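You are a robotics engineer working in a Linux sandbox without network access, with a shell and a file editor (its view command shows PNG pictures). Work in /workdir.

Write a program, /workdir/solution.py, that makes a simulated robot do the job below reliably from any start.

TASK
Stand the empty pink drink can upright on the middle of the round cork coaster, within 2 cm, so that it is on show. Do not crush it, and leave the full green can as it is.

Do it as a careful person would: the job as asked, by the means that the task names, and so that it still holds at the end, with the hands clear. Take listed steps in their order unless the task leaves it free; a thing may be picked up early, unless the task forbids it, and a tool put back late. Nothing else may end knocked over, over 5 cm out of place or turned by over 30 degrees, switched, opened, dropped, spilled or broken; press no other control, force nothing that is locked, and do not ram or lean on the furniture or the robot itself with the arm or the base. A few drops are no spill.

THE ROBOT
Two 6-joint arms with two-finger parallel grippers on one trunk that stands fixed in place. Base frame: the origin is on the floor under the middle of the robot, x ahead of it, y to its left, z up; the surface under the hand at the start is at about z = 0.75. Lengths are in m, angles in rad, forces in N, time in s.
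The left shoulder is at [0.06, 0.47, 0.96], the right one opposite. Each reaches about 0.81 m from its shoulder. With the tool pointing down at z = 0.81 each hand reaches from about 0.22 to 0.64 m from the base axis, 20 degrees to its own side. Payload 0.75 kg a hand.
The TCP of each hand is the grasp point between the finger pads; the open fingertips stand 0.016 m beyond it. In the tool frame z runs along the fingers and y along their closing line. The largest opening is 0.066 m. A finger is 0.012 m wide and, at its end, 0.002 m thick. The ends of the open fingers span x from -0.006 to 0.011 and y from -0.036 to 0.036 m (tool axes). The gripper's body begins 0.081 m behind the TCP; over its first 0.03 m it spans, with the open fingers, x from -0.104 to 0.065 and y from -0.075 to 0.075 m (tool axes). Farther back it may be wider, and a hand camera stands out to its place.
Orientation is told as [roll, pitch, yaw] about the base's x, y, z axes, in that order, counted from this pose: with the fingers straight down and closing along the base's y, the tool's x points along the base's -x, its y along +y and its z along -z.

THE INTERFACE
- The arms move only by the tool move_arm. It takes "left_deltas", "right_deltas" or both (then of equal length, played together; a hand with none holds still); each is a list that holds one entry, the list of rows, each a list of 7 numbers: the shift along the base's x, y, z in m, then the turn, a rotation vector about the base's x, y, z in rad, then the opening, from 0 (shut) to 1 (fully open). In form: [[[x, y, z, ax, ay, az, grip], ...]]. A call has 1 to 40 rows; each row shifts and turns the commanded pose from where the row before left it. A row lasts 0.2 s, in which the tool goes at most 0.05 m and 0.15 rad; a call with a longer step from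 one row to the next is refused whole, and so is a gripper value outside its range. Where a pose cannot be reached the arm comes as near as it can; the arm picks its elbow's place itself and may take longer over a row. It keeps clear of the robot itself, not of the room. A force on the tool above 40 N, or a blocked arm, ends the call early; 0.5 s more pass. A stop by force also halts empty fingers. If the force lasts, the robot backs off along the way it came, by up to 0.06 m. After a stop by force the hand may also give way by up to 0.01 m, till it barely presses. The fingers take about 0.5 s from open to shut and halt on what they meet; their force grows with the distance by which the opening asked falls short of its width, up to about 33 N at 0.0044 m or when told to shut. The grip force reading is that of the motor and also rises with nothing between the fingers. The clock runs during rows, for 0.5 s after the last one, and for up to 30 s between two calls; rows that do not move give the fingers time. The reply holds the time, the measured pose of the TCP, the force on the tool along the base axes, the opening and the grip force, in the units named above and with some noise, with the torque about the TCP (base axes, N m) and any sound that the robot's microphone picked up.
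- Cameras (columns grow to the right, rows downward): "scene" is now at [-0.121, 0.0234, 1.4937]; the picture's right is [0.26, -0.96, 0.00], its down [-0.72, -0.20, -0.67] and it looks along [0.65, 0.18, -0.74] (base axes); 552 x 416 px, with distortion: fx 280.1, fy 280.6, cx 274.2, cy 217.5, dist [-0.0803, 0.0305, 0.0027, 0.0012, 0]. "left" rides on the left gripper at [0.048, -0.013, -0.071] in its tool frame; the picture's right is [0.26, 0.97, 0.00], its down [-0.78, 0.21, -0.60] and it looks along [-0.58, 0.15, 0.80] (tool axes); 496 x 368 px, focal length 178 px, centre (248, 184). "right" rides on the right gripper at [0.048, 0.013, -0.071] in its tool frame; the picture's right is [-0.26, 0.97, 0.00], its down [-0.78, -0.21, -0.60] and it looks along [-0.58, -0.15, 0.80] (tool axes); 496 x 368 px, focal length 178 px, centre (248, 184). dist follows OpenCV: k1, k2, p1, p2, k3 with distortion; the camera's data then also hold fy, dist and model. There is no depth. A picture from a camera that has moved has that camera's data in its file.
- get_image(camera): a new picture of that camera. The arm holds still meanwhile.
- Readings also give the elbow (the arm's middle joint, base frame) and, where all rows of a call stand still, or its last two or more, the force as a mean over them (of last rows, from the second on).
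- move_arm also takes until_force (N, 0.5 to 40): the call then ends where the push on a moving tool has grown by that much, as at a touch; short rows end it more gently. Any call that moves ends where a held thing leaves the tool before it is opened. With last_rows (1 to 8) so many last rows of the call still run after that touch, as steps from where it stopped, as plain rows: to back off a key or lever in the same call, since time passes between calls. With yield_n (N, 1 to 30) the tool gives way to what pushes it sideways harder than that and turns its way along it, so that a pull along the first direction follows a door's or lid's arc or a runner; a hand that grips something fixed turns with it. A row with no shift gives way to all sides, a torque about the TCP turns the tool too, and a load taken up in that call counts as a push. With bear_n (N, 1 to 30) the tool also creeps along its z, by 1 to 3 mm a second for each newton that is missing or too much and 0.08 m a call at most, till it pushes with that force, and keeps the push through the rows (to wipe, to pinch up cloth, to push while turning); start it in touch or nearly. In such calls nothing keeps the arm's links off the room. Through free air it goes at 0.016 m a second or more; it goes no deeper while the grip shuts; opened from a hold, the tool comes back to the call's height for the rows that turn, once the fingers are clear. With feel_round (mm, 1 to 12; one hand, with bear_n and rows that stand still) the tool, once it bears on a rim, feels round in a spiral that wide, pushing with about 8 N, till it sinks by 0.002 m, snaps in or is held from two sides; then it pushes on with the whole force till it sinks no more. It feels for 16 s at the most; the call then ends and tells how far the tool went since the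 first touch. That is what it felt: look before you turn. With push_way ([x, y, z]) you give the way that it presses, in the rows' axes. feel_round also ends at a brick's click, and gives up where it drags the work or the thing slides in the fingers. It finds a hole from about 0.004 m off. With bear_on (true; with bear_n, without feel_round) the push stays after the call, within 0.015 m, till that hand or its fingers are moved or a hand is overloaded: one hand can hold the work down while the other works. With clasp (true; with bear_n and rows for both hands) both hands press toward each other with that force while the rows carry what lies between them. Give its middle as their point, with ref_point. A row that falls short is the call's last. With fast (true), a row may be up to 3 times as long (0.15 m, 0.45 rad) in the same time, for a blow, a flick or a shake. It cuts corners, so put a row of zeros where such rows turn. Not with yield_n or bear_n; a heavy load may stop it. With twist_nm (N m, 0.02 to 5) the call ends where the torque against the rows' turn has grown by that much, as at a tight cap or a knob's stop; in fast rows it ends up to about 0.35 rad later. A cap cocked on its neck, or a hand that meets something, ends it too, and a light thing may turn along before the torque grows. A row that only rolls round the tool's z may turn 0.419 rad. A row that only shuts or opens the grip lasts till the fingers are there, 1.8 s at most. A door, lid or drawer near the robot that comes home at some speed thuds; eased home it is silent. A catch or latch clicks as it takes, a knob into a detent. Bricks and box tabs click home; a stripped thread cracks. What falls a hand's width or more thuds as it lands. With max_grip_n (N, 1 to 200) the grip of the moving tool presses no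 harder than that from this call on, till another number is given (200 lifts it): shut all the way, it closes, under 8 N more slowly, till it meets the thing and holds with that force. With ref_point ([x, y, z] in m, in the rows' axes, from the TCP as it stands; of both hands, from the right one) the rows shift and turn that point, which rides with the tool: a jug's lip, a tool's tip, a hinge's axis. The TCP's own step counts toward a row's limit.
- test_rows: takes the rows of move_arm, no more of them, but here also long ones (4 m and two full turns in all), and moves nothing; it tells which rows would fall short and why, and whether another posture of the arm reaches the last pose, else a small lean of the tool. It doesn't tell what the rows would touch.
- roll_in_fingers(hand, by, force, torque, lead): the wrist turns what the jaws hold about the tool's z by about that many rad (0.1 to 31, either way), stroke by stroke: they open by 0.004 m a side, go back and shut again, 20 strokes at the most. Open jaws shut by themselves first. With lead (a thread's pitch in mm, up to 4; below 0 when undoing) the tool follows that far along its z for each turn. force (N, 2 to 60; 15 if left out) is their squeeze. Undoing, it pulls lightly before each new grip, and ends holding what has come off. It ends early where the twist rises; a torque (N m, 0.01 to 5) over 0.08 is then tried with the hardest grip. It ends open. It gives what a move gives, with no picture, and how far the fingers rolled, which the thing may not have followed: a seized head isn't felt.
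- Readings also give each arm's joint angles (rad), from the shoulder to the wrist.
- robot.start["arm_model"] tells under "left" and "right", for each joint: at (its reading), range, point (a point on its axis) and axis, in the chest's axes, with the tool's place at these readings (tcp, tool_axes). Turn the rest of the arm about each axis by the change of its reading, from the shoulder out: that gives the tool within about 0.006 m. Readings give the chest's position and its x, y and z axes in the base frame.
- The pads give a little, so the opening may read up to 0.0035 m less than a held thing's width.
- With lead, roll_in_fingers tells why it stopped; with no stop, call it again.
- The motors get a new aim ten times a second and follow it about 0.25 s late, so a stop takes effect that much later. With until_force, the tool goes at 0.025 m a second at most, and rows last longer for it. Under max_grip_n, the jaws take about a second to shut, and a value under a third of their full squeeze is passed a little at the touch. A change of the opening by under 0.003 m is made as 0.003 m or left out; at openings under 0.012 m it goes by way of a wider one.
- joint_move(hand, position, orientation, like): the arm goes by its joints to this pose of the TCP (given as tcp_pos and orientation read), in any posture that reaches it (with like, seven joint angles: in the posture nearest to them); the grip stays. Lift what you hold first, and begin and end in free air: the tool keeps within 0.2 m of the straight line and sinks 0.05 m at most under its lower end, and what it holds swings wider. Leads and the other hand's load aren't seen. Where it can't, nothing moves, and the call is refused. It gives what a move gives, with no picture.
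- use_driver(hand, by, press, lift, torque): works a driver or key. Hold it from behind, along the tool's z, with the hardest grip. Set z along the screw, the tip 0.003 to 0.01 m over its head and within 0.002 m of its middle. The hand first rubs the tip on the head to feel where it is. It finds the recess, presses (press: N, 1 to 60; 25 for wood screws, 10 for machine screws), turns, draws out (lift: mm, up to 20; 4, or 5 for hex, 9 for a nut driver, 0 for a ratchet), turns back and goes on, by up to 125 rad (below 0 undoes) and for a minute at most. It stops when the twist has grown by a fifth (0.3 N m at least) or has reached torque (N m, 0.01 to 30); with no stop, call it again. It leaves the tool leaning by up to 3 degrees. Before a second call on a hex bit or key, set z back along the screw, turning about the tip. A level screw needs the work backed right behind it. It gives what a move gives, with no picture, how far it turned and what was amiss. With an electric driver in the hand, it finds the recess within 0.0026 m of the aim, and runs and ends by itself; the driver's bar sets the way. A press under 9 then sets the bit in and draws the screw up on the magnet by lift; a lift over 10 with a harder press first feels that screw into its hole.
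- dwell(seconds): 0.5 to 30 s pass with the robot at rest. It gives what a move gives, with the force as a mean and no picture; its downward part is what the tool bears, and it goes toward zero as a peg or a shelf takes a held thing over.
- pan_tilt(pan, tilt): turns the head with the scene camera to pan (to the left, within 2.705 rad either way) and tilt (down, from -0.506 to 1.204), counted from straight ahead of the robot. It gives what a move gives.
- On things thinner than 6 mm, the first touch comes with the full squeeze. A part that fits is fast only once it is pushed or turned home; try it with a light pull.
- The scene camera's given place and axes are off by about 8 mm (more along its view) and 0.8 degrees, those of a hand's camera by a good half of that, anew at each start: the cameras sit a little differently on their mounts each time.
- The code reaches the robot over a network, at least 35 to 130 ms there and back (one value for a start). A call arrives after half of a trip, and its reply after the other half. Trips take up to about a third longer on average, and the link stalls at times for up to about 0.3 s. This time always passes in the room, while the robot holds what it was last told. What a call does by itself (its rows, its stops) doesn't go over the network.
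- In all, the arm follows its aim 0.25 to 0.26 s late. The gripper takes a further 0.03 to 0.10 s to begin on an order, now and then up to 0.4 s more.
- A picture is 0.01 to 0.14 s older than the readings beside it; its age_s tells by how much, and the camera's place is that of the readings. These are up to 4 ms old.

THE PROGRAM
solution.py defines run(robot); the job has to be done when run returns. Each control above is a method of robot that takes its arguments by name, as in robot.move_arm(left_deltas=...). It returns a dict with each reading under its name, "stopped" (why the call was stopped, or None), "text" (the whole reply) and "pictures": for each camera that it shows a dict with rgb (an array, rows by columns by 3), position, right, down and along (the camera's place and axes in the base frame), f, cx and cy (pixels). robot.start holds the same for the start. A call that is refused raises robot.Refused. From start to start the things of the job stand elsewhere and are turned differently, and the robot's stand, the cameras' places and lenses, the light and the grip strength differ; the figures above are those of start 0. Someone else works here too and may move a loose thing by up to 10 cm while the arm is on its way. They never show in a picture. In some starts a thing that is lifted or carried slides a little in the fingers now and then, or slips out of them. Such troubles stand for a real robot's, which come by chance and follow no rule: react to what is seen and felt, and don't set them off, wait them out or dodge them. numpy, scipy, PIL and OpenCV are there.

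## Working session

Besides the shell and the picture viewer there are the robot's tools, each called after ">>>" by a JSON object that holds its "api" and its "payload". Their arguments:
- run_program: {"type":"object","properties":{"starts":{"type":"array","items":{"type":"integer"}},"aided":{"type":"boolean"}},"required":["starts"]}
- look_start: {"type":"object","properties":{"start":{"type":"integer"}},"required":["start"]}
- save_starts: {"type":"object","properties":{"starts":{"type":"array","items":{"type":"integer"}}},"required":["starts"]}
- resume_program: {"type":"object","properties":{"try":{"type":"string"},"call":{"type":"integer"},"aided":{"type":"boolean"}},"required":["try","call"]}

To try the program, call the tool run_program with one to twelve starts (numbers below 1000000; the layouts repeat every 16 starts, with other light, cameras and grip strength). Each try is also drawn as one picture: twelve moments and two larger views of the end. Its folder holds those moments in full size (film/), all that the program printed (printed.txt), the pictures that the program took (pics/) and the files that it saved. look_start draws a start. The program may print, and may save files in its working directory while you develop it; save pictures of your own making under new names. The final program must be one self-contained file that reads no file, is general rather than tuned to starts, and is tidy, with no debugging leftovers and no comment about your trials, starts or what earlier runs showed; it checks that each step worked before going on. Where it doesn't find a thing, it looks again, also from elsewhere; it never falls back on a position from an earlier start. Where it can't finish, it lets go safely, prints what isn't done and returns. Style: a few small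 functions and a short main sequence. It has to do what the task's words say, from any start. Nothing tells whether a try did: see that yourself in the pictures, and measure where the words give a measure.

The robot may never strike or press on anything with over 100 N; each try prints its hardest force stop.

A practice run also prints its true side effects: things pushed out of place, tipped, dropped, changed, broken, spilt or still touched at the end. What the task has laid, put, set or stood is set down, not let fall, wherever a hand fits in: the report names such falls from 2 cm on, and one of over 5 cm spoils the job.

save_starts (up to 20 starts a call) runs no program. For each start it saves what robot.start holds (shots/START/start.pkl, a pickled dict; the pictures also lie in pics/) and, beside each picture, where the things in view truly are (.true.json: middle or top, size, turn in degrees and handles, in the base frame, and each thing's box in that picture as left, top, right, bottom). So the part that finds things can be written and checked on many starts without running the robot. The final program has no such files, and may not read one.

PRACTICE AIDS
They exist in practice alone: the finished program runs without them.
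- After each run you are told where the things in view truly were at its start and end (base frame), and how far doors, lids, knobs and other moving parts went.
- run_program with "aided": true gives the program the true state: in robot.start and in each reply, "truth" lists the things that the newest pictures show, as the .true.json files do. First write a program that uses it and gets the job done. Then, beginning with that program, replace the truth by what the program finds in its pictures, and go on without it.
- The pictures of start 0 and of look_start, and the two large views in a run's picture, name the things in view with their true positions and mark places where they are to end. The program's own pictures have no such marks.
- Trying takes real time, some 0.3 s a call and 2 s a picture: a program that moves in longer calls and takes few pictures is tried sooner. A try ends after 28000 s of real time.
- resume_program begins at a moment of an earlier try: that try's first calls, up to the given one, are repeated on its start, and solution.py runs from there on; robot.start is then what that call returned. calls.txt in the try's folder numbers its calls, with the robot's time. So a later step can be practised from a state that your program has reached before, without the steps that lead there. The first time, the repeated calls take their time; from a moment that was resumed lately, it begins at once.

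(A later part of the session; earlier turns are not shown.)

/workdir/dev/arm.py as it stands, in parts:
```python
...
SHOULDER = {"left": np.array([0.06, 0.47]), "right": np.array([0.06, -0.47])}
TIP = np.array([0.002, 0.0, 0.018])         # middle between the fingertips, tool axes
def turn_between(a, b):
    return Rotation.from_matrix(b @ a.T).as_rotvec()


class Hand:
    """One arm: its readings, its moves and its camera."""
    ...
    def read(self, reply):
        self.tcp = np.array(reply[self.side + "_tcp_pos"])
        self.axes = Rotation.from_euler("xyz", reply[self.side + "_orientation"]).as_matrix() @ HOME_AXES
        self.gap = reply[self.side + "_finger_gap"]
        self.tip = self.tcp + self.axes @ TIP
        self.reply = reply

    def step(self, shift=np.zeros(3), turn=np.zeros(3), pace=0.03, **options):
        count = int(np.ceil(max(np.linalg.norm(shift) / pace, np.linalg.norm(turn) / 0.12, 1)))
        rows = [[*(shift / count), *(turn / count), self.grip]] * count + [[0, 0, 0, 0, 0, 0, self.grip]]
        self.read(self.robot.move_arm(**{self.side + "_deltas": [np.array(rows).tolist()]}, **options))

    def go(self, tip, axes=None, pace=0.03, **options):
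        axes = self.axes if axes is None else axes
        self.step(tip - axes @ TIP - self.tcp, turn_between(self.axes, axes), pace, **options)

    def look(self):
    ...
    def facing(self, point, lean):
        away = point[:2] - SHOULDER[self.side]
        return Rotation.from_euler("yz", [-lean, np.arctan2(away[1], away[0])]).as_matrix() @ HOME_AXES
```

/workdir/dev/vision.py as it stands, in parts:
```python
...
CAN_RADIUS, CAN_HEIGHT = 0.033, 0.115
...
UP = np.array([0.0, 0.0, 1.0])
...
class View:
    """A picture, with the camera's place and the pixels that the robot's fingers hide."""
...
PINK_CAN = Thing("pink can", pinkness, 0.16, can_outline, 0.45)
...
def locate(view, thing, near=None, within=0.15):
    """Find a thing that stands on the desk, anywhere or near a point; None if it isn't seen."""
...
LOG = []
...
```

View /tmp/a.png

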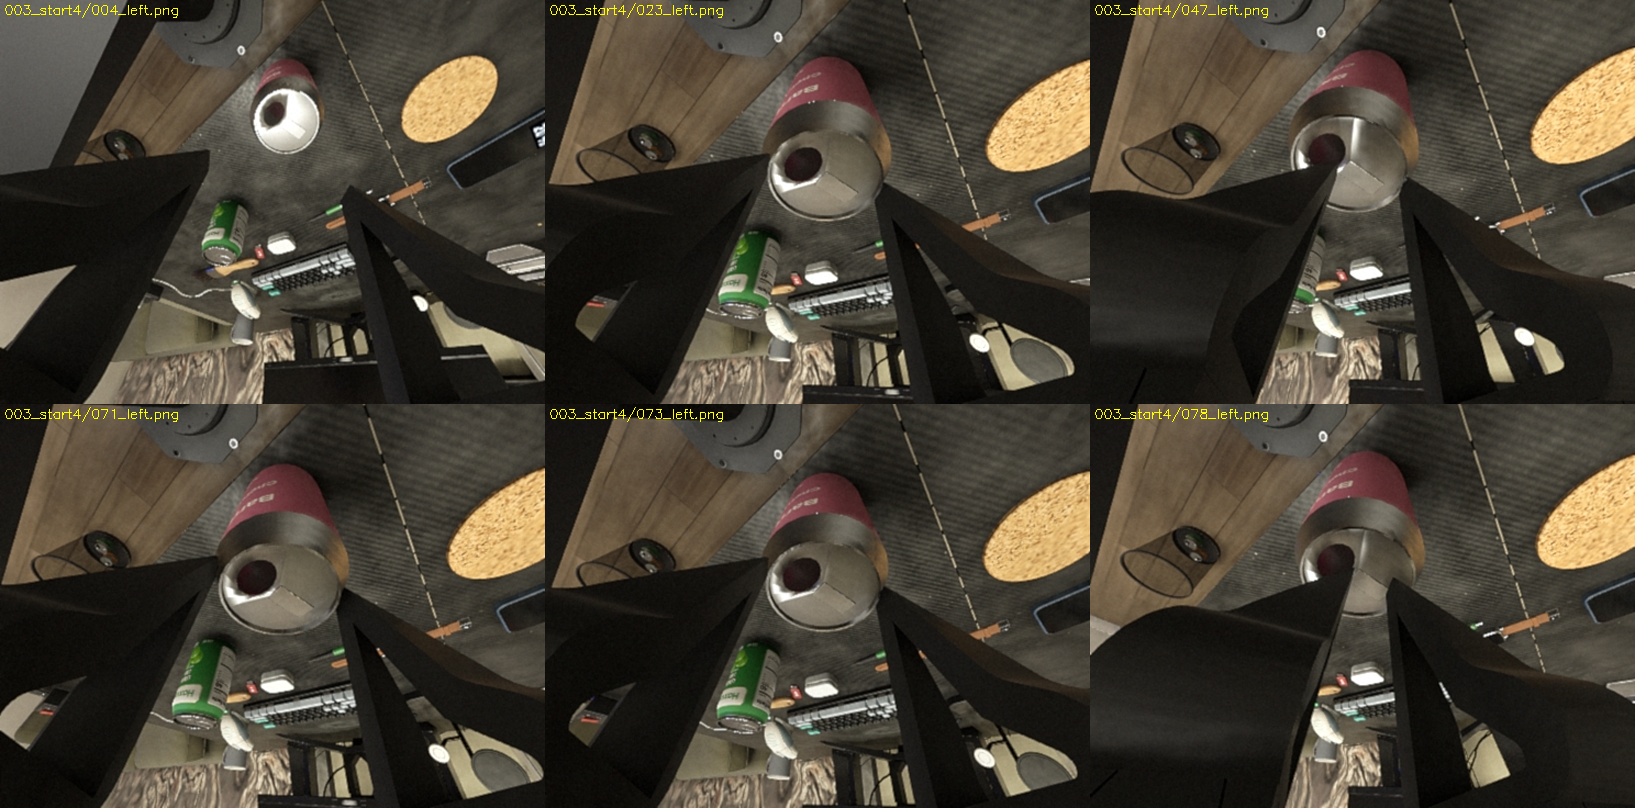

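```bash
cd /workdir; cat > dev/exp3.py <<'E'

def truth(robot_reply):
    return [(t['centre'],t['tilt'],t['yaw']) for t in robot_reply.get('truth',[]) if t['name']=='empty drink can']
def mm(v): return np.round(np.array(v)*1e3,1)
def run(robot):
    np.set_printoptions(suppress=True,linewidth=200)
    v=View(robot.start['pictures']['scene']); can=locate(v,PINK_CAN)
    hands={s:Hand(robot,s) for s in SHOULDER}
    side=min(SHOULDER,key=lambda s:np.linalg.norm(can.foot[:2]-SHOULDER[s]));h=hands[side]
    for s,o in hands.items():
        if s!=side: p=np.array([0.3,SHOULDER[s][1]*0.85,1.0]);o.go(p,o.facing(p,0))
    LEAN=0.15
    def obs(tag):
        nonlocal can
        LOG.clear();c=locate(h.look(),PINK_CAN,can.foot)
        if c: can=c
        top=can.foot+CAN_HEIGHT*can.axis
        print(tag,mm(top),mm((top-h.tip)@h.axes),'dz',mm(top[2]-h.tip[2]),np.degrees(can.axis[:2]).round(1),'ay %.1f'%np.degrees(can.axis@h.axes[:,1]),'gap',h.gap,h.reply[side+'_gripper_force'],h.reply[side+'_wrist_force'],'%.2f %.2f'%LOG[-1][1:3],truth(h.reply),(h.reply['stopped'] or '')[:60])
    def aim(d,pace=0.03,back=0,n=1):
        A=Rotation.align_vectors([can.axis],[UP])[0].as_matrix()@h.facing(can.foot,LEAN)
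        for _ in range(n): h.go(can.foot+(CAN_HEIGHT+d)*can.axis+back*A[:,0],A,pace)
    aim(0.07,back=0.04);obs('hover')
    aim(0.04,back=0.01);obs('hover')
    aim(0.02);obs('hover')
    for force in [4,7]:
        for d,n in [(0.008,2),(0,3),(-0.006,2),(-0.012,1),(-0.018,1),(-0.024,1),(-0.032,1)]:
            aim(d,0.003,n=n);obs('aim %g'%d)
        h.grip=0;h.step(max_grip_n=force);h.step();obs('SHUT %g'%force)
        h.step(np.array([0,0,0.035]),pace=0.005);obs('lifted')
        h.read(robot.dwell(seconds=5));obs('lifted')
        h.step(np.array([0,0,-0.025]),pace=0.005);obs('down')
        h.step(np.array([0,0,-0.01]),pace=0.005);obs('down')
        h.grip=1;h.step();obs('open')
        h.step(np.array([0,0,0.03]),pace=0.005);obs('up')
        h.step(np.array([0,0,0.05]),pace=0.01);obs('up')
        aim(0.02);obs('hover')
E
cat dev/vision.py dev/arm.py dev/exp3.py > solution.py
```

```text
(no output)
```

>>> {"api": "run_program", "payload": {"starts": [4], "aided": true}}

```text
start 4: the program crashed; ended at 41 s after 36 calls; force stops 0; side effects: can is still touched; picture: runs/004_start4/film.png
truly, at the start (base frame, m): empty drink can middle [0.31, 0.147, 0.807], turned -73.0 degrees; coaster top [0.45, 0.295, 0.756], turned 93.0 degrees; drink can middle [0.415, -0.066, 0.807], turned -90.0 degrees; coaster middle [0.45, 0.295, 0.753], turned 93.0 degrees; pen middle [0.533, 0.1, 0.755], turned -88.0 degrees; blue phone middle [0.572, 0.355, 0.754], turned 11.0 degrees; earbud case lid middle [0.555, -0.05, 0.771], turned to -0.0 degrees (shut 0.0, open 105.0); earbud case middle [0.555, -0.05, 0.758], turned -98.0 degrees; blue pencil middle [0.579, 0.649, 0.819], turned -86.0 degrees; desk lamp middle [0.496, 0.742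, 0.955], turned 85.0 degrees; yellow pencil middle [0.592, 0.648, 0.828], turned -86.0 degrees; long watch strap middle [0.577, 0.1, 0.752], turned to 0.8 degrees (shut -20.0, open 75.0); pen pot middle [0.578, 0.635, 0.799], turned -90.0 degrees; smart watch middle [0.575, 0.165, 0.755], turned 2.0 degrees; buckle watch strap middle [0.573, 0.218, 0.752], turned to 0.9 degrees (shut -20.0, open 75.0); control key middle [0.659, 0.052, 0.776], slid to -0.0 (shut 0.0, open 0.004)
truly, at the end (base frame, m): empty drink can middle [0.312, 0.144, 0.81], turned -75.0 degrees; coaster top [0.45, 0.295, 0.756], turned 93.0 degrees; coaster middle [0.45, 0.295, 0.753], turned 93.0 degrees; drink can middle [0.415, -0.066, 0.807], turned -90.0 degrees; pen middle [0.533, 0.1, 0.755], turned -88.0 degrees; smart watch middle [0.575, 0.165, 0.755], turned 2.0 degrees; long watch strap middle [0.577, 0.1, 0.752], turned to 0.8 degrees (shut -20.0, open 75.0); buckle watch strap middle [0.573, 0.218, 0.752], turned to 0.9 degrees (shut -20.0, open 75.0); socket block switch middle [0.328, -0.6, 0.791], turned to 7.0 degrees (shut -7.0, open 7.0); earbud case lid middle [0.555, -0.05, 0.771], turned to -0.0 degrees (shut 0.0, open 105.0); earbud case middle [0.555, -0.05, 0.758], turned -98.0 degrees; mouse dock plug middle [0.484, -0.6, 0.805], turned -90.0 degrees; blue phone middle [0.572, 0.355, 0.754], turned 11.0 degrees; control key middle [0.659, 0.052, 0.776], slid to -0.0 (shut 0.0, open 0.004); system key middle [0.658, 0.029, 0.776], slid to -0.0 (shut 0.0, open 0.004); mouse dock lead middle [0.553, -0.507, 0.763]
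truly, parts that move: earbud case lid turns from 0 (shut) to 105 (open) degrees: -0 at the start, -0 to -0 on the way, -0 at the end; long watch strap turns from -20 (shut) to 75 (open) degrees: 0.8 at the start, 0.8 to 0.8 on the way, 0.8 at the end; buckle watch strap turns from -20 (shut) to 75 (open) degrees: 0.9 at the start, 0.9 to 0.9 on the way, 0.9 at the end; control key slides from 0 (shut) to 4 (open) mm: -0 at the start, -0 to -0 on the way, -0 at the end; socket block switch turns from -7 (shut) to 7 (open) degrees: 7 at the start, 7 to 7 on the way, 7 at the end; desk lamp switch slides from 0 (shut) to 2 (open) mm: -0 at the start, -0 to -0 on the way, -0 at the end; system key slides from 0 (shut) to 4 (open) mm: -0 at the start, -0 to -0 on the way, -0 at the end
z 1.3 [-1.8  1.5] ay -0.2 gap 0.066 0.1 [-8.5, 10.9, -0.9] 0.63 0.88 [([0.31, 0.147, 0.807], 0, -73.0)] 
aim -0.006 [309.3 141.3 866.8] [ 1.1  0.2 -4.4] dz 4.1 [-1.7  1.3] ay -0.0 gap 0.066 0.2 [2.1, -1.3, 7.0] 0.67 0.89 [([0.31, 0.147, 0.807], 0, -73.0)] 
aim -0.012 [309.  141.3 866.5] [ -1.4   0.3 -12.1] dz 12.2 [-1.7  1.3] ay -0.0 gap 0.066 0.0 [1.4, -1.1, 6.7] 0.64 0.89 [([0.31, 0.147, 0.807], 0, -73.0)] 
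aim -0.018 [308.5 141.3 866.6] [ -3.3  -0.1 -18.3] dz 18.6 [-1.8  1.4] ay -0.0 gap 0.066 0.0 [-0.7, 1.0, 6.4] 0.68 0.91 [([0.31, 0.147, 0.807], 0, -73.0)] 
aim -0.024 [308.5 141.  866.3] [ -2.5  -0.  -22.9] dz 23.0 [-1.7  1.3] ay 0.0 gap 0.066 0.1 [1.6, -2.7, 7.5] 0.66 0.92 [([0.31, 0.147, 0.807], 0, -73.0)] 
aim -0.032 [308.4 140.8 865.6] [ -4.8  -0.  -30.5] dz 30.9 [-1.6  1.3] ay -0.0 gap 0.066 0.1 [1.3, -2.6, 6.6] 0.76 0.91 [([0.31, 0.147, 0.807], 0, -73.0)] 
SHUT 4 [308.8 140.1 864.5] [ -5.4   0.1 -29.9] dz 30.4 [-1.4  1. ] ay 0.0 gap 0.0645 4.0 [1.7, -3.1, 7.2] 0.79 0.88 [([0.31, 0.146, 0.808], 0, -73.0)] 
lifted [304.1 147.4 881.9] [ -3.4   0.3 -32. ] dz 32.1 [-3.3  3.6] ay 0.3 gap 0.0643 3.2 [0.6, 0.3, -9.6] 0.67 0.88 [([0.307, 0.151, 0.825], 3, -75.0)] 
lifted [304.7 146.3 884.6] [ -3.3   0.2 -32.2] dz 32.3 [-3.6  3.9] ay 0.2 gap 0.0643 3.7 [2.3, -2.1, -7.8] 0.63 0.89 [([0.308, 0.149, 0.827], 3, -75.0)] 
down [304.7 146.3 884.6] [  0.2   0.4 -40.6] dz 39.8 [-3.6  3.9] ay 0.2 gap 0.0643 3.9 [1.5, -1.1, 7.1] 0.52 0.03 [([0.312, 0.143, 0.82], 6, -75.0)] 
Traceback (most recent call last):
  File "solution.py", line 269, in run
    h.step(np.array([0,0,-0.01]),pace=0.005);obs('down')
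                                             ~~~^^^^^^^^
  File "solution.py", line 255, in obs
    print(tag,mm(top),mm((top-h.tip)@h.axes),'dz',mm(top[2]-h.tip[2]),np.degrees(can.axis[:2]).round(1),'ay %.1f'%np.degrees(can.axis@h.axes[:,1]),'gap',h.gap,h.reply[side+'_gripper_force'],h.reply[side+'_wrist_force'],'%.2f %.2f'%LOG[-1][1:3],truth(h.reply),(h.reply['stopped'] or '')[:60])
                                                                                                                                                                                                                                       ~~~^^^^
IndexError: list index out of range
```

```bash
cd /workdir; head -n 24 runs/004_start4/printed.txt
```

```text
hover [311.  141.3 868.6] [-40.6   7.4  66.7] dz -60.0 [-2.2  1.4] ay -1.1 gap 0.066 0.0 [-6.8, 10.8, -2.0] 0.66 0.88 [([0.31, 0.147, 0.807], 0, -73.0)] 
hover [310.8 140.5 866.6] [-5.2  1.4 41.7] dz -39.9 [-1.6  1.4] ay 0.3 gap 0.066 0.0 [-7.9, 11.8, -0.7] 0.53 0.86 [([0.31, 0.147, 0.807], 0, -73.0)] 
hover [309.8 140.9 868.2] [ 3.2  0.8 18.3] dz -18.6 [-1.7  1.4] ay 0.2 gap 0.066 0.2 [-8.9, 10.8, 1.0] 0.56 0.88 [([0.31, 0.147, 0.807], 0, -73.0)] 
aim 0.008 [309.4 141.1 868.2] [ 3.4 -0.6  7.6] dz -8.2 [-1.6  1.5] ay -0.1 gap 0.066 0.1 [0.1, -1.3, 4.0] 0.57 0.88 [([0.31, 0.147, 0.807], 0, -73.0)] 
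aim 0 [309.1 141.5 867.4] [-2.6 -0.7 -0.9] dz 1.3 [-1.8  1.5] ay -0.2 gap 0.066 0.1 [-8.5, 10.9, -0.9] 0.63 0.88 [([0.31, 0.147, 0.807], 0, -73.0)] 
aim -0.006 [309.3 141.3 866.8] [ 1.1  0.2 -4.4] dz 4.1 [-1.7  1.3] ay -0.0 gap 0.066 0.2 [2.1, -1.3, 7.0] 0.67 0.89 [([0.31, 0.147, 0.807], 0, -73.0)] 
aim -0.012 [309.  141.3 866.5] [ -1.4   0.3 -12.1] dz 12.2 [-1.7  1.3] ay -0.0 gap 0.066 0.0 [1.4, -1.1, 6.7] 0.64 0.89 [([0.31, 0.147, 0.807], 0, -73.0)] 
aim -0.018 [308.5 141.3 866.6] [ -3.3  -0.1 -18.3] dz 18.6 [-1.8  1.4] ay -0.0 gap 0.066 0.0 [-0.7, 1.0, 6.4] 0.68 0.91 [([0.31, 0.147, 0.807], 0, -73.0)] 
aim -0.024 [308.5 141.  866.3] [ -2.5  -0.  -22.9] dz 23.0 [-1.7  1.3] ay 0.0 gap 0.066 0.1 [1.6, -2.7, 7.5] 0.66 0.92 [([0.31, 0.147, 0.807], 0, -73.0)] 
aim -0.032 [308.4 140.8 865.6] [ -4.8  -0.  -30.5] dz 30.9 [-1.6  1.3] ay -0.0 gap 0.066 0.1 [1.3, -2.6, 6.6] 0.76 0.91 [([0.31, 0.147, 0.807], 0, -73.0)] 
SHUT 4 [308.8 140.1 864.5] [ -5.4   0.1 -29.9] dz 30.4 [-1.4  1. ] ay 0.0 gap 0.0645 4.0 [1.7, -3.1, 7.2] 0.79 0.88 [([0.31, 0.146, 0.808], 0, -73.0)] 
lifted [304.1 147.4 881.9] [ -3.4   0.3 -32. ] dz 32.1 [-3.3  3.6] ay 0.3 gap 0.0643 3.2 [0.6, 0.3, -9.6] 0.67 0.88 [([0.307, 0.151, 0.825], 3, -75.0)] 
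lifted [304.7 146.3 884.6] [ -3.3   0.2 -32.2] dz 32.3 [-3.6  3.9] ay 0.2 gap 0.0643 3.7 [2.3, -2.1, -7.8] 0.63 0.89 [([0.308, 0.149, 0.827], 3, -75.0)] 
down [304.7 146.3 884.6] [  0.2   0.4 -40.6] dz 39.8 [-3.6  3.9] ay 0.2 gap 0.0643 3.9 [1.5, -1.1, 7.1] 0.52 0.03 [([0.312, 0.143, 0.82], 6, -75.0)] 
Traceback (most recent call last):
  File "solution.py", line 269, in run
    h.step(np.array([0,0,-0.01]),pace=0.005);obs('down')
                                             ~~~^^^^^^^^
  File "solution.py", line 255, in obs
    print(tag,mm(top),mm((top-h.tip)@h.axes),'dz',mm(top[2]-h.tip[2]),np.degrees(can.axis[:2]).round(1),'ay %.1f'%np.degrees(can.axis@h.axes[:,1]),'gap',h.gap,h.reply[side+'_gripper_force'],h.reply[side+'_wrist_force'],'%.2f %.2f'%LOG[-1][1:3],truth(h.reply),(h.reply['stopped'] or '')[:60])
```

```bash
cd /workdir; cat > dev/exp4.py <<'E'

def jac(model,q,tcp):
    R=np.eye(3);t=np.zeros(3);cols=[]
    for a,p,at,qq in zip(model['axis'],model['point'],model['at'],q):
        if not any(a): continue
        a=R@np.array(a);p=R@np.array(p)+t
        cols.append(np.r_[np.cross(a,tcp-[0,0,0.96]-p),a])
        S=Rotation.from_rotvec(a*(qq-at)).as_matrix();R=S@R;t=S@(t-p)+p
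    return np.array(cols).T
def run(robot):
    np.set_printoptions(suppress=True,linewidth=200,precision=1)
    h=Hand(robot,'left');m=robot.start['arm_model']['left']
    o=Hand(robot,'right');p=np.array([0.3,-0.4,1.0]);o.go(p,o.facing(p,0))
    cp,cR=h.tcp.copy(),h.axes.copy()
    def mv(tip,A,tag):
        nonlocal cp,cR
        q0=np.array(h.reply['left_joint angles']);p=tip-A@TIP
        h.step(p-cp,turn_between(cR,A),0.02);cp,cR=p,A
        q=np.array(h.reply['left_joint angles']);e=np.r_[cp-h.tcp,turn_between(h.axes,cR)]
        print(tag,'dq',np.delete(q-q0,2).round(3)*1e3,'e_q',np.linalg.solve(jac(m,q,h.tcp),e)*1e3,'e',e[:3]*1e3)
    for P in [np.array([0.36,0.2,0.96]),np.array([0.42,0.05,0.94])]:
        A=h.facing(P,0.25)
        mv(P,A,'start')
        for d in [(0,0,.04),(0,0,0)]: mv(P+d,A,'z')
        for d in [.04,0]: mv(P+d*A[:,0],A,'x')
        for d in [.04,0]: Q=P+d*A[:,1];mv(Q,h.facing(Q,.25),'y')
        for d in [.1,0]: mv(P,Rotation.from_rotvec(d*A[:,0]).as_matrix()@A,'roll')
        mv(P,A,'still');h.read(robot.dwell(seconds=5));mv(P,A,'5 s')
E
cat dev/vision.py dev/arm.py dev/exp4.py > solution.py
```

```text
(no output)
```

>>> {"api": "run_program", "payload": {"starts": [1,3]}}

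```text
start 1: the program ran to its end; ended at 44 s after 25 calls; force stops 0; side effects: none; picture: runs/005_start1/film.png
truly, at the start (base frame, m): empty drink can middle [0.5, 0.104, 0.807], turned -74.0 degrees; coaster top [0.438, 0.246, 0.756], turned -86.0 degrees; socket block switch middle [0.378, -0.7, 0.791], turned to 7.0 degrees (shut -7.0, open 7.0); mouse dock plug middle [0.534, -0.7, 0.805], turned -90.0 degrees; mouse dock lead middle [0.603, -0.607, 0.763]; coaster middle [0.438, 0.246, 0.753], turned -86.0 degrees; paint brush middle [0.617, -0.365, 0.758], turned -99.0 degrees; desk lamp middle [0.546, 0.642, 0.955], turned 85.0 degrees; blue pencil middle [0.629, 0.549, 0.819], turned -86.0 degrees; blue phone middle [0.622, 0.255, 0.754], turned 11.0 degrees; yellow pencil middle [0.642, 0.548, 0.828], turned -86.0 degrees; pen pot middle [0.628, 0.535, 0.799], turned -90.0 degrees; white computer mouse middle [0.749, -0.409, 0.802], turned -97.0 degrees; secondary mouse button middle [0.775, -0.428, 0.821], slid to -0.0 (shut 0.0, open 0.001); mouse charging dock middle [0.74, -0.415, 0.771], turned -97.0 degrees
truly, at the end (base frame, m): empty drink can middle [0.5, 0.104, 0.807], turned -74.0 degrees; coaster top [0.438, 0.246, 0.756], turned -86.0 degrees; drink can middle [0.465, -0.145, 0.807], turned -90.0 degrees; pen middle [0.583, 0.0, 0.755], turned -88.0 degrees; coaster middle [0.438, 0.246, 0.753], turned -86.0 degrees; smart watch middle [0.625, 0.065, 0.755], turned 2.0 degrees; buckle watch strap middle [0.623, 0.118, 0.752], turned to 0.9 degrees (shut -20.0, open 75.0); long watch strap middle [0.627, 0.0, 0.752], turned to 0.8 degrees (shut -20.0, open 75.0); earbud case lid middle [0.605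, -0.15, 0.771], turned to -0.0 degrees (shut 0.0, open 105.0); earbud case middle [0.605, -0.15, 0.758], turned -98.0 degrees; blue phone middle [0.622, 0.255, 0.754], turned 11.0 degrees; control key middle [0.709, -0.048, 0.776], slid to -0.0 (shut 0.0, open 0.004); system key middle [0.708, -0.071, 0.776], slid to -0.0 (shut 0.0, open 0.004); alt key middle [0.707, -0.095, 0.776], slid to -0.0 (shut 0.0, open 0.004); shift key middle [0.727, -0.058, 0.776], slid to -0.0 (shut 0.0, open 0.004); socket block switch middle [0.378, -0.7, 0.791], turned to 7.0 degrees (shut -7.0, open 7.0)
truly, parts that move: socket block switch turns from -7 (shut) to 7 (open) degrees: 7 at the start, 7 to 7 on the way, 7 at the end; secondary mouse button slides from 0 (shut) to 1 (open) mm: -0 at the start, -0 to -0 on the way, -0 at the end; long watch strap turns from -20 (shut) to 75 (open) degrees: 0.8 at the start, 0.8 to 0.8 on the way, 0.8 at the end; earbud case lid turns from 0 (shut) to 105 (open) degrees: -0 at the start, -0 to -0 on the way, -0 at the end; control key slides from 0 (shut) to 4 (open) mm: -0 at the start, -0 to -0 on the way, -0 at the end; system key slides from 0 (shut) to 4 (open) mm: -0 at the start, -0 to -0 on the way, -0 at the end; alt key slides from 0 (shut) to 4 (open) mm: -0 at the start, -0 to -0 on the way, -0 at the end; shift key slides from 0 (shut) to 4 (open) mm: -0 at the start, -0 to -0 on the way, -0 at the end
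start dq [ 323.  234. -103.    7. -385. -403.] e_q [  7.9  10.7 -17.9  -7.9   2.2   3.2] e [ 2.4 -4.5  1.6]
z dq [   2.    0. -103.    2.  127.   -2.] e_q [  6.6 -21.1 -13.7  -8.2   4.7   6.2] e [ 0.4 -1.9 12.8]
z dq [   2.    2.   78.    0. -119.   -2.] e_q [ 5.6  8.7  8.  -9.3 -6.8  8.3] e [-1.  -0.  -5.9]
x dq [ -2. -79. 164.   0. -56.  -1.] e_q [  6.6 -23.9   8.6  -9.6  -5.8  10.1] e [-1.7  0.4  6.1]
x dq [   2.   82. -144.    0.   44.    0.] e_q [  5.9   5.8 -10.7  -9.4   4.8   8.9] e [ 1.1 -2.   1. ]
y dq [-89.   2.  -6.  -4.   7.   8.] e_q [ -3.9   8.4 -12.5  -5.6  -1.9   2. ] e [ 4.7 -0.4  0.9]
y dq [91.  0.  0.  2. -2. -3.] e_q [ 2.9  3.6 -4.9 -5.6 -0.7  2.1] e [ 1.  -1.2  0.2]
roll dq [ -56.    0.    0.  129.    5. -122.] e_q [-3.1  7.7 -7.5 -2.6  3.  -3.1] e [ 2.3  0.2 -0.8]
roll dq [  52.    0.    0. -120.   -1.  111.] e_q [  5.8   3.7  -6.2 -13.8  -3.8  14.8] e [ 1.9 -1.6  0.7]
still dq [ 0.  0.  0. -2.  0.  0.] e_q [  6.    3.5  -5.9 -13.9  -3.8  15. ] e [ 1.8 -1.6  0.7]
5 s dq [0. 2. 0. 0. 0. 0.] e_q [  4.8   3.   -4.6 -13.6  -2.6  13.8] e [ 1.6 -0.9  0.4]
start dq [ 129.  502. -658.  -11.  152.   16.] e_q [  5.   12.8 -33.4  -3.2  18.6  -2.8] e [ 1.2 -4.6  3.6]
z dq [   0.    0. -123.    0.  131.   -2.] e_q [  4.8   3.1 -28.2  -4.   14.1   0.8] e [ 0.6 -3.5  7.4]
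z dq [   2.    6.   98.    0. -119.   -1.] e_q [  4.4   9.8 -10.6  -4.9   7.8   4. ] e [-0.5 -1.7 -2.1]
x dq [   0.  -89.  244.    0. -117.   -4.] e_q [  4.4 -38.    0.1  -4.3   3.9   6.2] e [-0.9 -1.3 19.2]
x dq [   0.   89. -225.    0.  108.    2.] e_q [  3.9   7.7 -27.9  -3.1  16.2   4.8] e [ 1.1 -3.6  4.6]
y dq [-72.  10. -21.   4.   9.   0.] e_q [  2.4   3.  -17.3  -8.5  10.3   6.6] e [ 1.6 -1.3  3.8]
y dq [65.  0.  0.  0. -2. -4.] e_q [  9.5  -1.2 -10.6  -6.5   9.7   6.7] e [-2.6 -3.1  3.8]
roll dq [-35.   2.   0. 113.   7. -78.] e_q [ 2.1  0.4 -9.7 -1.4  5.   2. ] e [ 0.1 -1.5  2.8]
roll dq [  38.   -2.    0. -110.   -1.   77.] e_q [  7.5  -3.4  -6.7 -11.    1.    9.2] e [-0.6 -2.4  4.1]
still dq [ 0.  2.  2.  0. -2.  0.] e_q [  7.3  -3.4  -7.4 -11.    3.7   9.2] e [-0.8 -2.1  4.2]
5 s dq [0. 0. 2. 0. 0. 0.] e_q [  7.   -2.2 -13.2 -11.4   8.2  11. ] e [-0.3 -2.3  5.3]

start 3: the program ran to its end; ended at 42 s after 25 calls; force stops 0; side effects: none; picture: runs/005_start3/film.png
truly, at the start (base frame, m): empty drink can middle [0.436, -0.056, 0.807], turned -117.0 degrees; coaster top [0.337, 0.192, 0.756], turned 129.0 degrees; drink can middle [0.415, -0.184, 0.807], turned -90.0 degrees; coaster middle [0.337, 0.192, 0.753], turned 129.0 degrees; blue phone middle [0.572, 0.255, 0.754], turned 11.0 degrees; buckle watch strap middle [0.573, 0.118, 0.752], turned to 0.9 degrees (shut -20.0, open 75.0); pen middle [0.533, 0.0, 0.755], turned -88.0 degrees; earbud case lid middle [0.555, -0.15, 0.771], turned to -0.0 degrees (shut 0.0, open 105.0); smart watch middle [0.575, 0.065, 0.755], turned 2.0 degrees; earbud case middle [0.555, -0.15, 0.758], turned -98.0 degrees; long watch strap middle [0.577, 0.0, 0.752], turned to 0.8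 degrees (shut -20.0, open 75.0)
truly, at the end (base frame, m): empty drink can middle [0.436, -0.056, 0.807], turned -117.0 degrees; coaster top [0.337, 0.192, 0.756], turned 129.0 degrees; pen middle [0.533, 0.0, 0.755], turned -88.0 degrees; smart watch middle [0.575, 0.065, 0.755], turned 2.0 degrees; coaster middle [0.337, 0.192, 0.753], turned 129.0 degrees; long watch strap middle [0.577, 0.0, 0.752], turned to 0.8 degrees (shut -20.0, open 75.0); buckle watch strap middle [0.573, 0.118, 0.752], turned to 0.9 degrees (shut -20.0, open 75.0); drink can middle [0.415, -0.184, 0.807], turned -90.0 degrees; earbud case lid middle [0.555, -0.15, 0.771], turned to -0.0 degrees (shut 0.0, open 105.0); earbud case middle [0.555, -0.15, 0.758], turned -98.0 degrees; blue phone middle [0.572, 0.255, 0.754], turned 11.0 degrees; shift key middle [0.677, -0.058, 0.776], slid to -0.0 (shut 0.0, open 0.004); space bar middle [0.654, -0.167, 0.776], slid to -0.0 (shut 0.0, open 0.004); red usb stick middle [0.565, -0.226, 0.754], turned 45.0 degrees; paint brush middle [0.567, -0.365, 0.758], turned -99.0 degrees; socket block switch middle [0.328, -0.7, 0.791], turned to 7.0 degrees (shut -7.0, open 7.0)
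truly, parts that move: buckle watch strap turns from -20 (shut) to 75 (open) degrees: 0.9 at the start, 0.9 to 0.9 on the way, 0.9 at the end; earbud case lid turns from 0 (shut) to 105 (open) degrees: -0 at the start, -0 to -0 on the way, -0 at the end; long watch strap turns from -20 (shut) to 75 (open) degrees: 0.8 at the start, 0.8 to 0.8 on the way, 0.8 at the end; socket block switch turns from -7 (shut) to 7 (open) degrees: 7 at the start, 7 to 7 on the way, 7 at the end; second control key slides from 0 (shut) to 4 (open) mm: -0 at the start, -0 to -0 on the way, -0 at the end; menu key slides from 0 (shut) to 4 (open) mm: -0 at the start, -0 to -0 on the way, -0 at the end; control key slides from 0 (shut) to 4 (open) mm: -0 at the start, -0 to -0 on the way, -0 at the end; system key slides from 0 (shut) to 4 (open) mm: -0 at the start, -0 to -0 on the way, -0 at the end
start dq [  28.  -56.  452.   14. -638. -709.] e_q [  8.2 -16.7   1.4 -13.1  -6.   13. ] e [-0.3 -1.1  6.4]
z dq [  2. -28. -89.  -2. 124.   2.] e_q [  8.1 -17.  -12.5 -13.4   3.3  11.8] e [ 0.7 -1.7 10.8]
z dq [   0.    0.   89.    2. -122.   -2.] e_q [  7.   13.5  -0.7 -13.8  -6.   13.9] e [ 0.9 -1.4 -4.9]
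x dq [ -2. -89. 163.   0. -50.  -3.] e_q [  9.3 -10.7   3.7 -14.3 -11.3  17.2] e [ 0.1 -1.4  3.1]
x dq [   2.   87. -147.    0.   42.    3.] e_q [  6.6  13.4 -12.5 -13.7  -0.2  13.7] e [ 2.6 -2.7 -1.2]
y dq [-96.   6. -10.   0.   5.   0.] e_q [  3.2  14.5 -12.3 -13.1  -2.4  11.8] e [ 3.9 -1.7 -1.6]
y dq [94. -2.  1.  0.  1. -3.] e_q [  8.1  10.2  -5.2 -13.9  -7.2  15.1] e [ 1.7 -2.6 -2. ]
roll dq [ -56.    3.   -1.  133.    6. -123.] e_q [  3.   11.1  -5.6 -11.8  -4.1   6.7] e [ 2.4 -0.8 -2.7]
roll dq [  56.   -1.    1. -130.   -4.  117.] e_q [  9.1   8.2  -4.7 -17.6  -8.   21.9] e [ 1.8 -2.4 -1.4]
still dq [ 0.  0. -1.  0.  0.  0.] e_q [  8.9   8.   -4.4 -17.5  -8.   21.6] e [ 1.8 -2.3 -1.4]
5 s dq [0. 0. 0. 0. 0. 0.] e_q [  7.6   7.1  -3.2 -15.2  -7.4  20.1] e [ 1.5 -1.9 -1.5]
start dq [ 129.  515. -676.   -1.  163.   16.] e_q [  9.5   7.  -16.6 -15.1   4.4   6. ] e [ 0.2 -3.8  1.6]
z dq [   0.    0. -106.    0.  118.   -2.] e_q [  8.8  -3.9 -26.3 -15.3  12.    7.8] e [ 0.5 -3.4 10.6]
z dq [   0.    0.  104.    0. -118.   -1.] e_q [  8.4   7.5 -16.3 -16.5   6.5  11.3] e [ 0.5 -2.9  1.1]
x dq [   0. -103.  245.    1. -112.   -4.] e_q [  8.5 -24.8  -5.3 -16.9  -2.2  13.4] e [ 0.6 -2.8 14.4]
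x dq [   2.   93. -227.   -1.  103.    4.] e_q [  6.9  17.  -32.7 -16.2  13.5  10. ] e [ 2.7 -4.3  1.3]
y dq [-68.  10. -16.   0.   7.  -2.] e_q [  3.1  12.5 -24.2 -14.3   9.5  10.4] e [ 3.3 -2.   1. ]
y dq [66.  0.  2.  0. -3.  0.] e_q [  8.5   7.8 -18.1 -14.4  10.   10.7] e [-0.  -3.   1.4]
roll dq [-34.   0.  -2. 111.   7. -75.] e_q [  0.8  10.8 -20.9  -8.5   9.6   2. ] e [ 2.7 -1.4  0.6]
roll dq [  34.    0.    2. -106.   -6.   70.] e_q [  9.3   7.4 -19.1 -20.8   9.3  16.8] e [ 0.8 -2.8  2. ]
still dq [0. 0. 0. 0. 0. 0.] e_q [  9.4   6.2 -17.1 -20.8   6.4  16.9] e [ 0.8 -2.9  2.1]
5 s dq [0. 0. 0. 0. 0. 0.] e_q [  8.6   6.7 -20.9 -20.    9.8  17.8] e [ 1.2 -2.9  3. ]
```

```bash
cd /workdir; ls runs; head -n 6 runs/00[56]*/printed.txt
```

```text
002_start0
003_start4
004_start4
005_start1
005_start3
==> runs/005_start1/printed.txt <==
start dq [ 323.  234. -103.    7. -385. -403.] e_q [  7.9  10.7 -17.9  -7.9   2.2   3.2] e [ 2.4 -4.5  1.6]
z dq [   2.    0. -103.    2.  127.   -2.] e_q [  6.6 -21.1 -13.7  -8.2   4.7   6.2] e [ 0.4 -1.9 12.8]
z dq [   2.    2.   78.    0. -119.   -2.] e_q [ 5.6  8.7  8.  -9.3 -6.8  8.3] e [-1.  -0.  -5.9]
x dq [ -2. -79. 164.   0. -56.  -1.] e_q [  6.6 -23.9   8.6  -9.6  -5.8  10.1] e [-1.7  0.4  6.1]
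x dq [   2.   82. -144.    0.   44.    0.] e_q [  5.9   5.8 -10.7  -9.4   4.8   8.9] e [ 1.1 -2.   1. ]
y dq [-89.   2.  -6.  -4.   7.   8.] e_q [ -3.9   8.4 -12.5  -5.6  -1.9   2. ] e [ 4.7 -0.4  0.9]

==> runs/005_start3/printed.txt <==
start dq [  28.  -56.  452.   14. -638. -709.] e_q [  8.2 -16.7   1.4 -13.1  -6.   13. ] e [-0.3 -1.1  6.4]
z dq [  2. -28. -89.  -2. 124.   2.] e_q [  8.1 -17.  -12.5 -13.4   3.3  11.8] e [ 0.7 -1.7 10.8]
z dq [   0.    0.   89.    2. -122.   -2.] e_q [  7.   13.5  -0.7 -13.8  -6.   13.9] e [ 0.9 -1.4 -4.9]
x dq [ -2. -89. 163.   0. -50.  -3.] e_q [  9.3 -10.7   3.7 -14.3 -11.3  17.2] e [ 0.1 -1.4  3.1]
x dq [   2.   87. -147.    0.   42.    3.] e_q [  6.6  13.4 -12.5 -13.7  -0.2  13.7] e [ 2.6 -2.7 -1.2]
y dq [-96.   6. -10.   0.   5.   0.] e_q [  3.2  14.5 -12.3 -13.1  -2.4  11.8] e [ 3.9 -1.7 -1.6]
```

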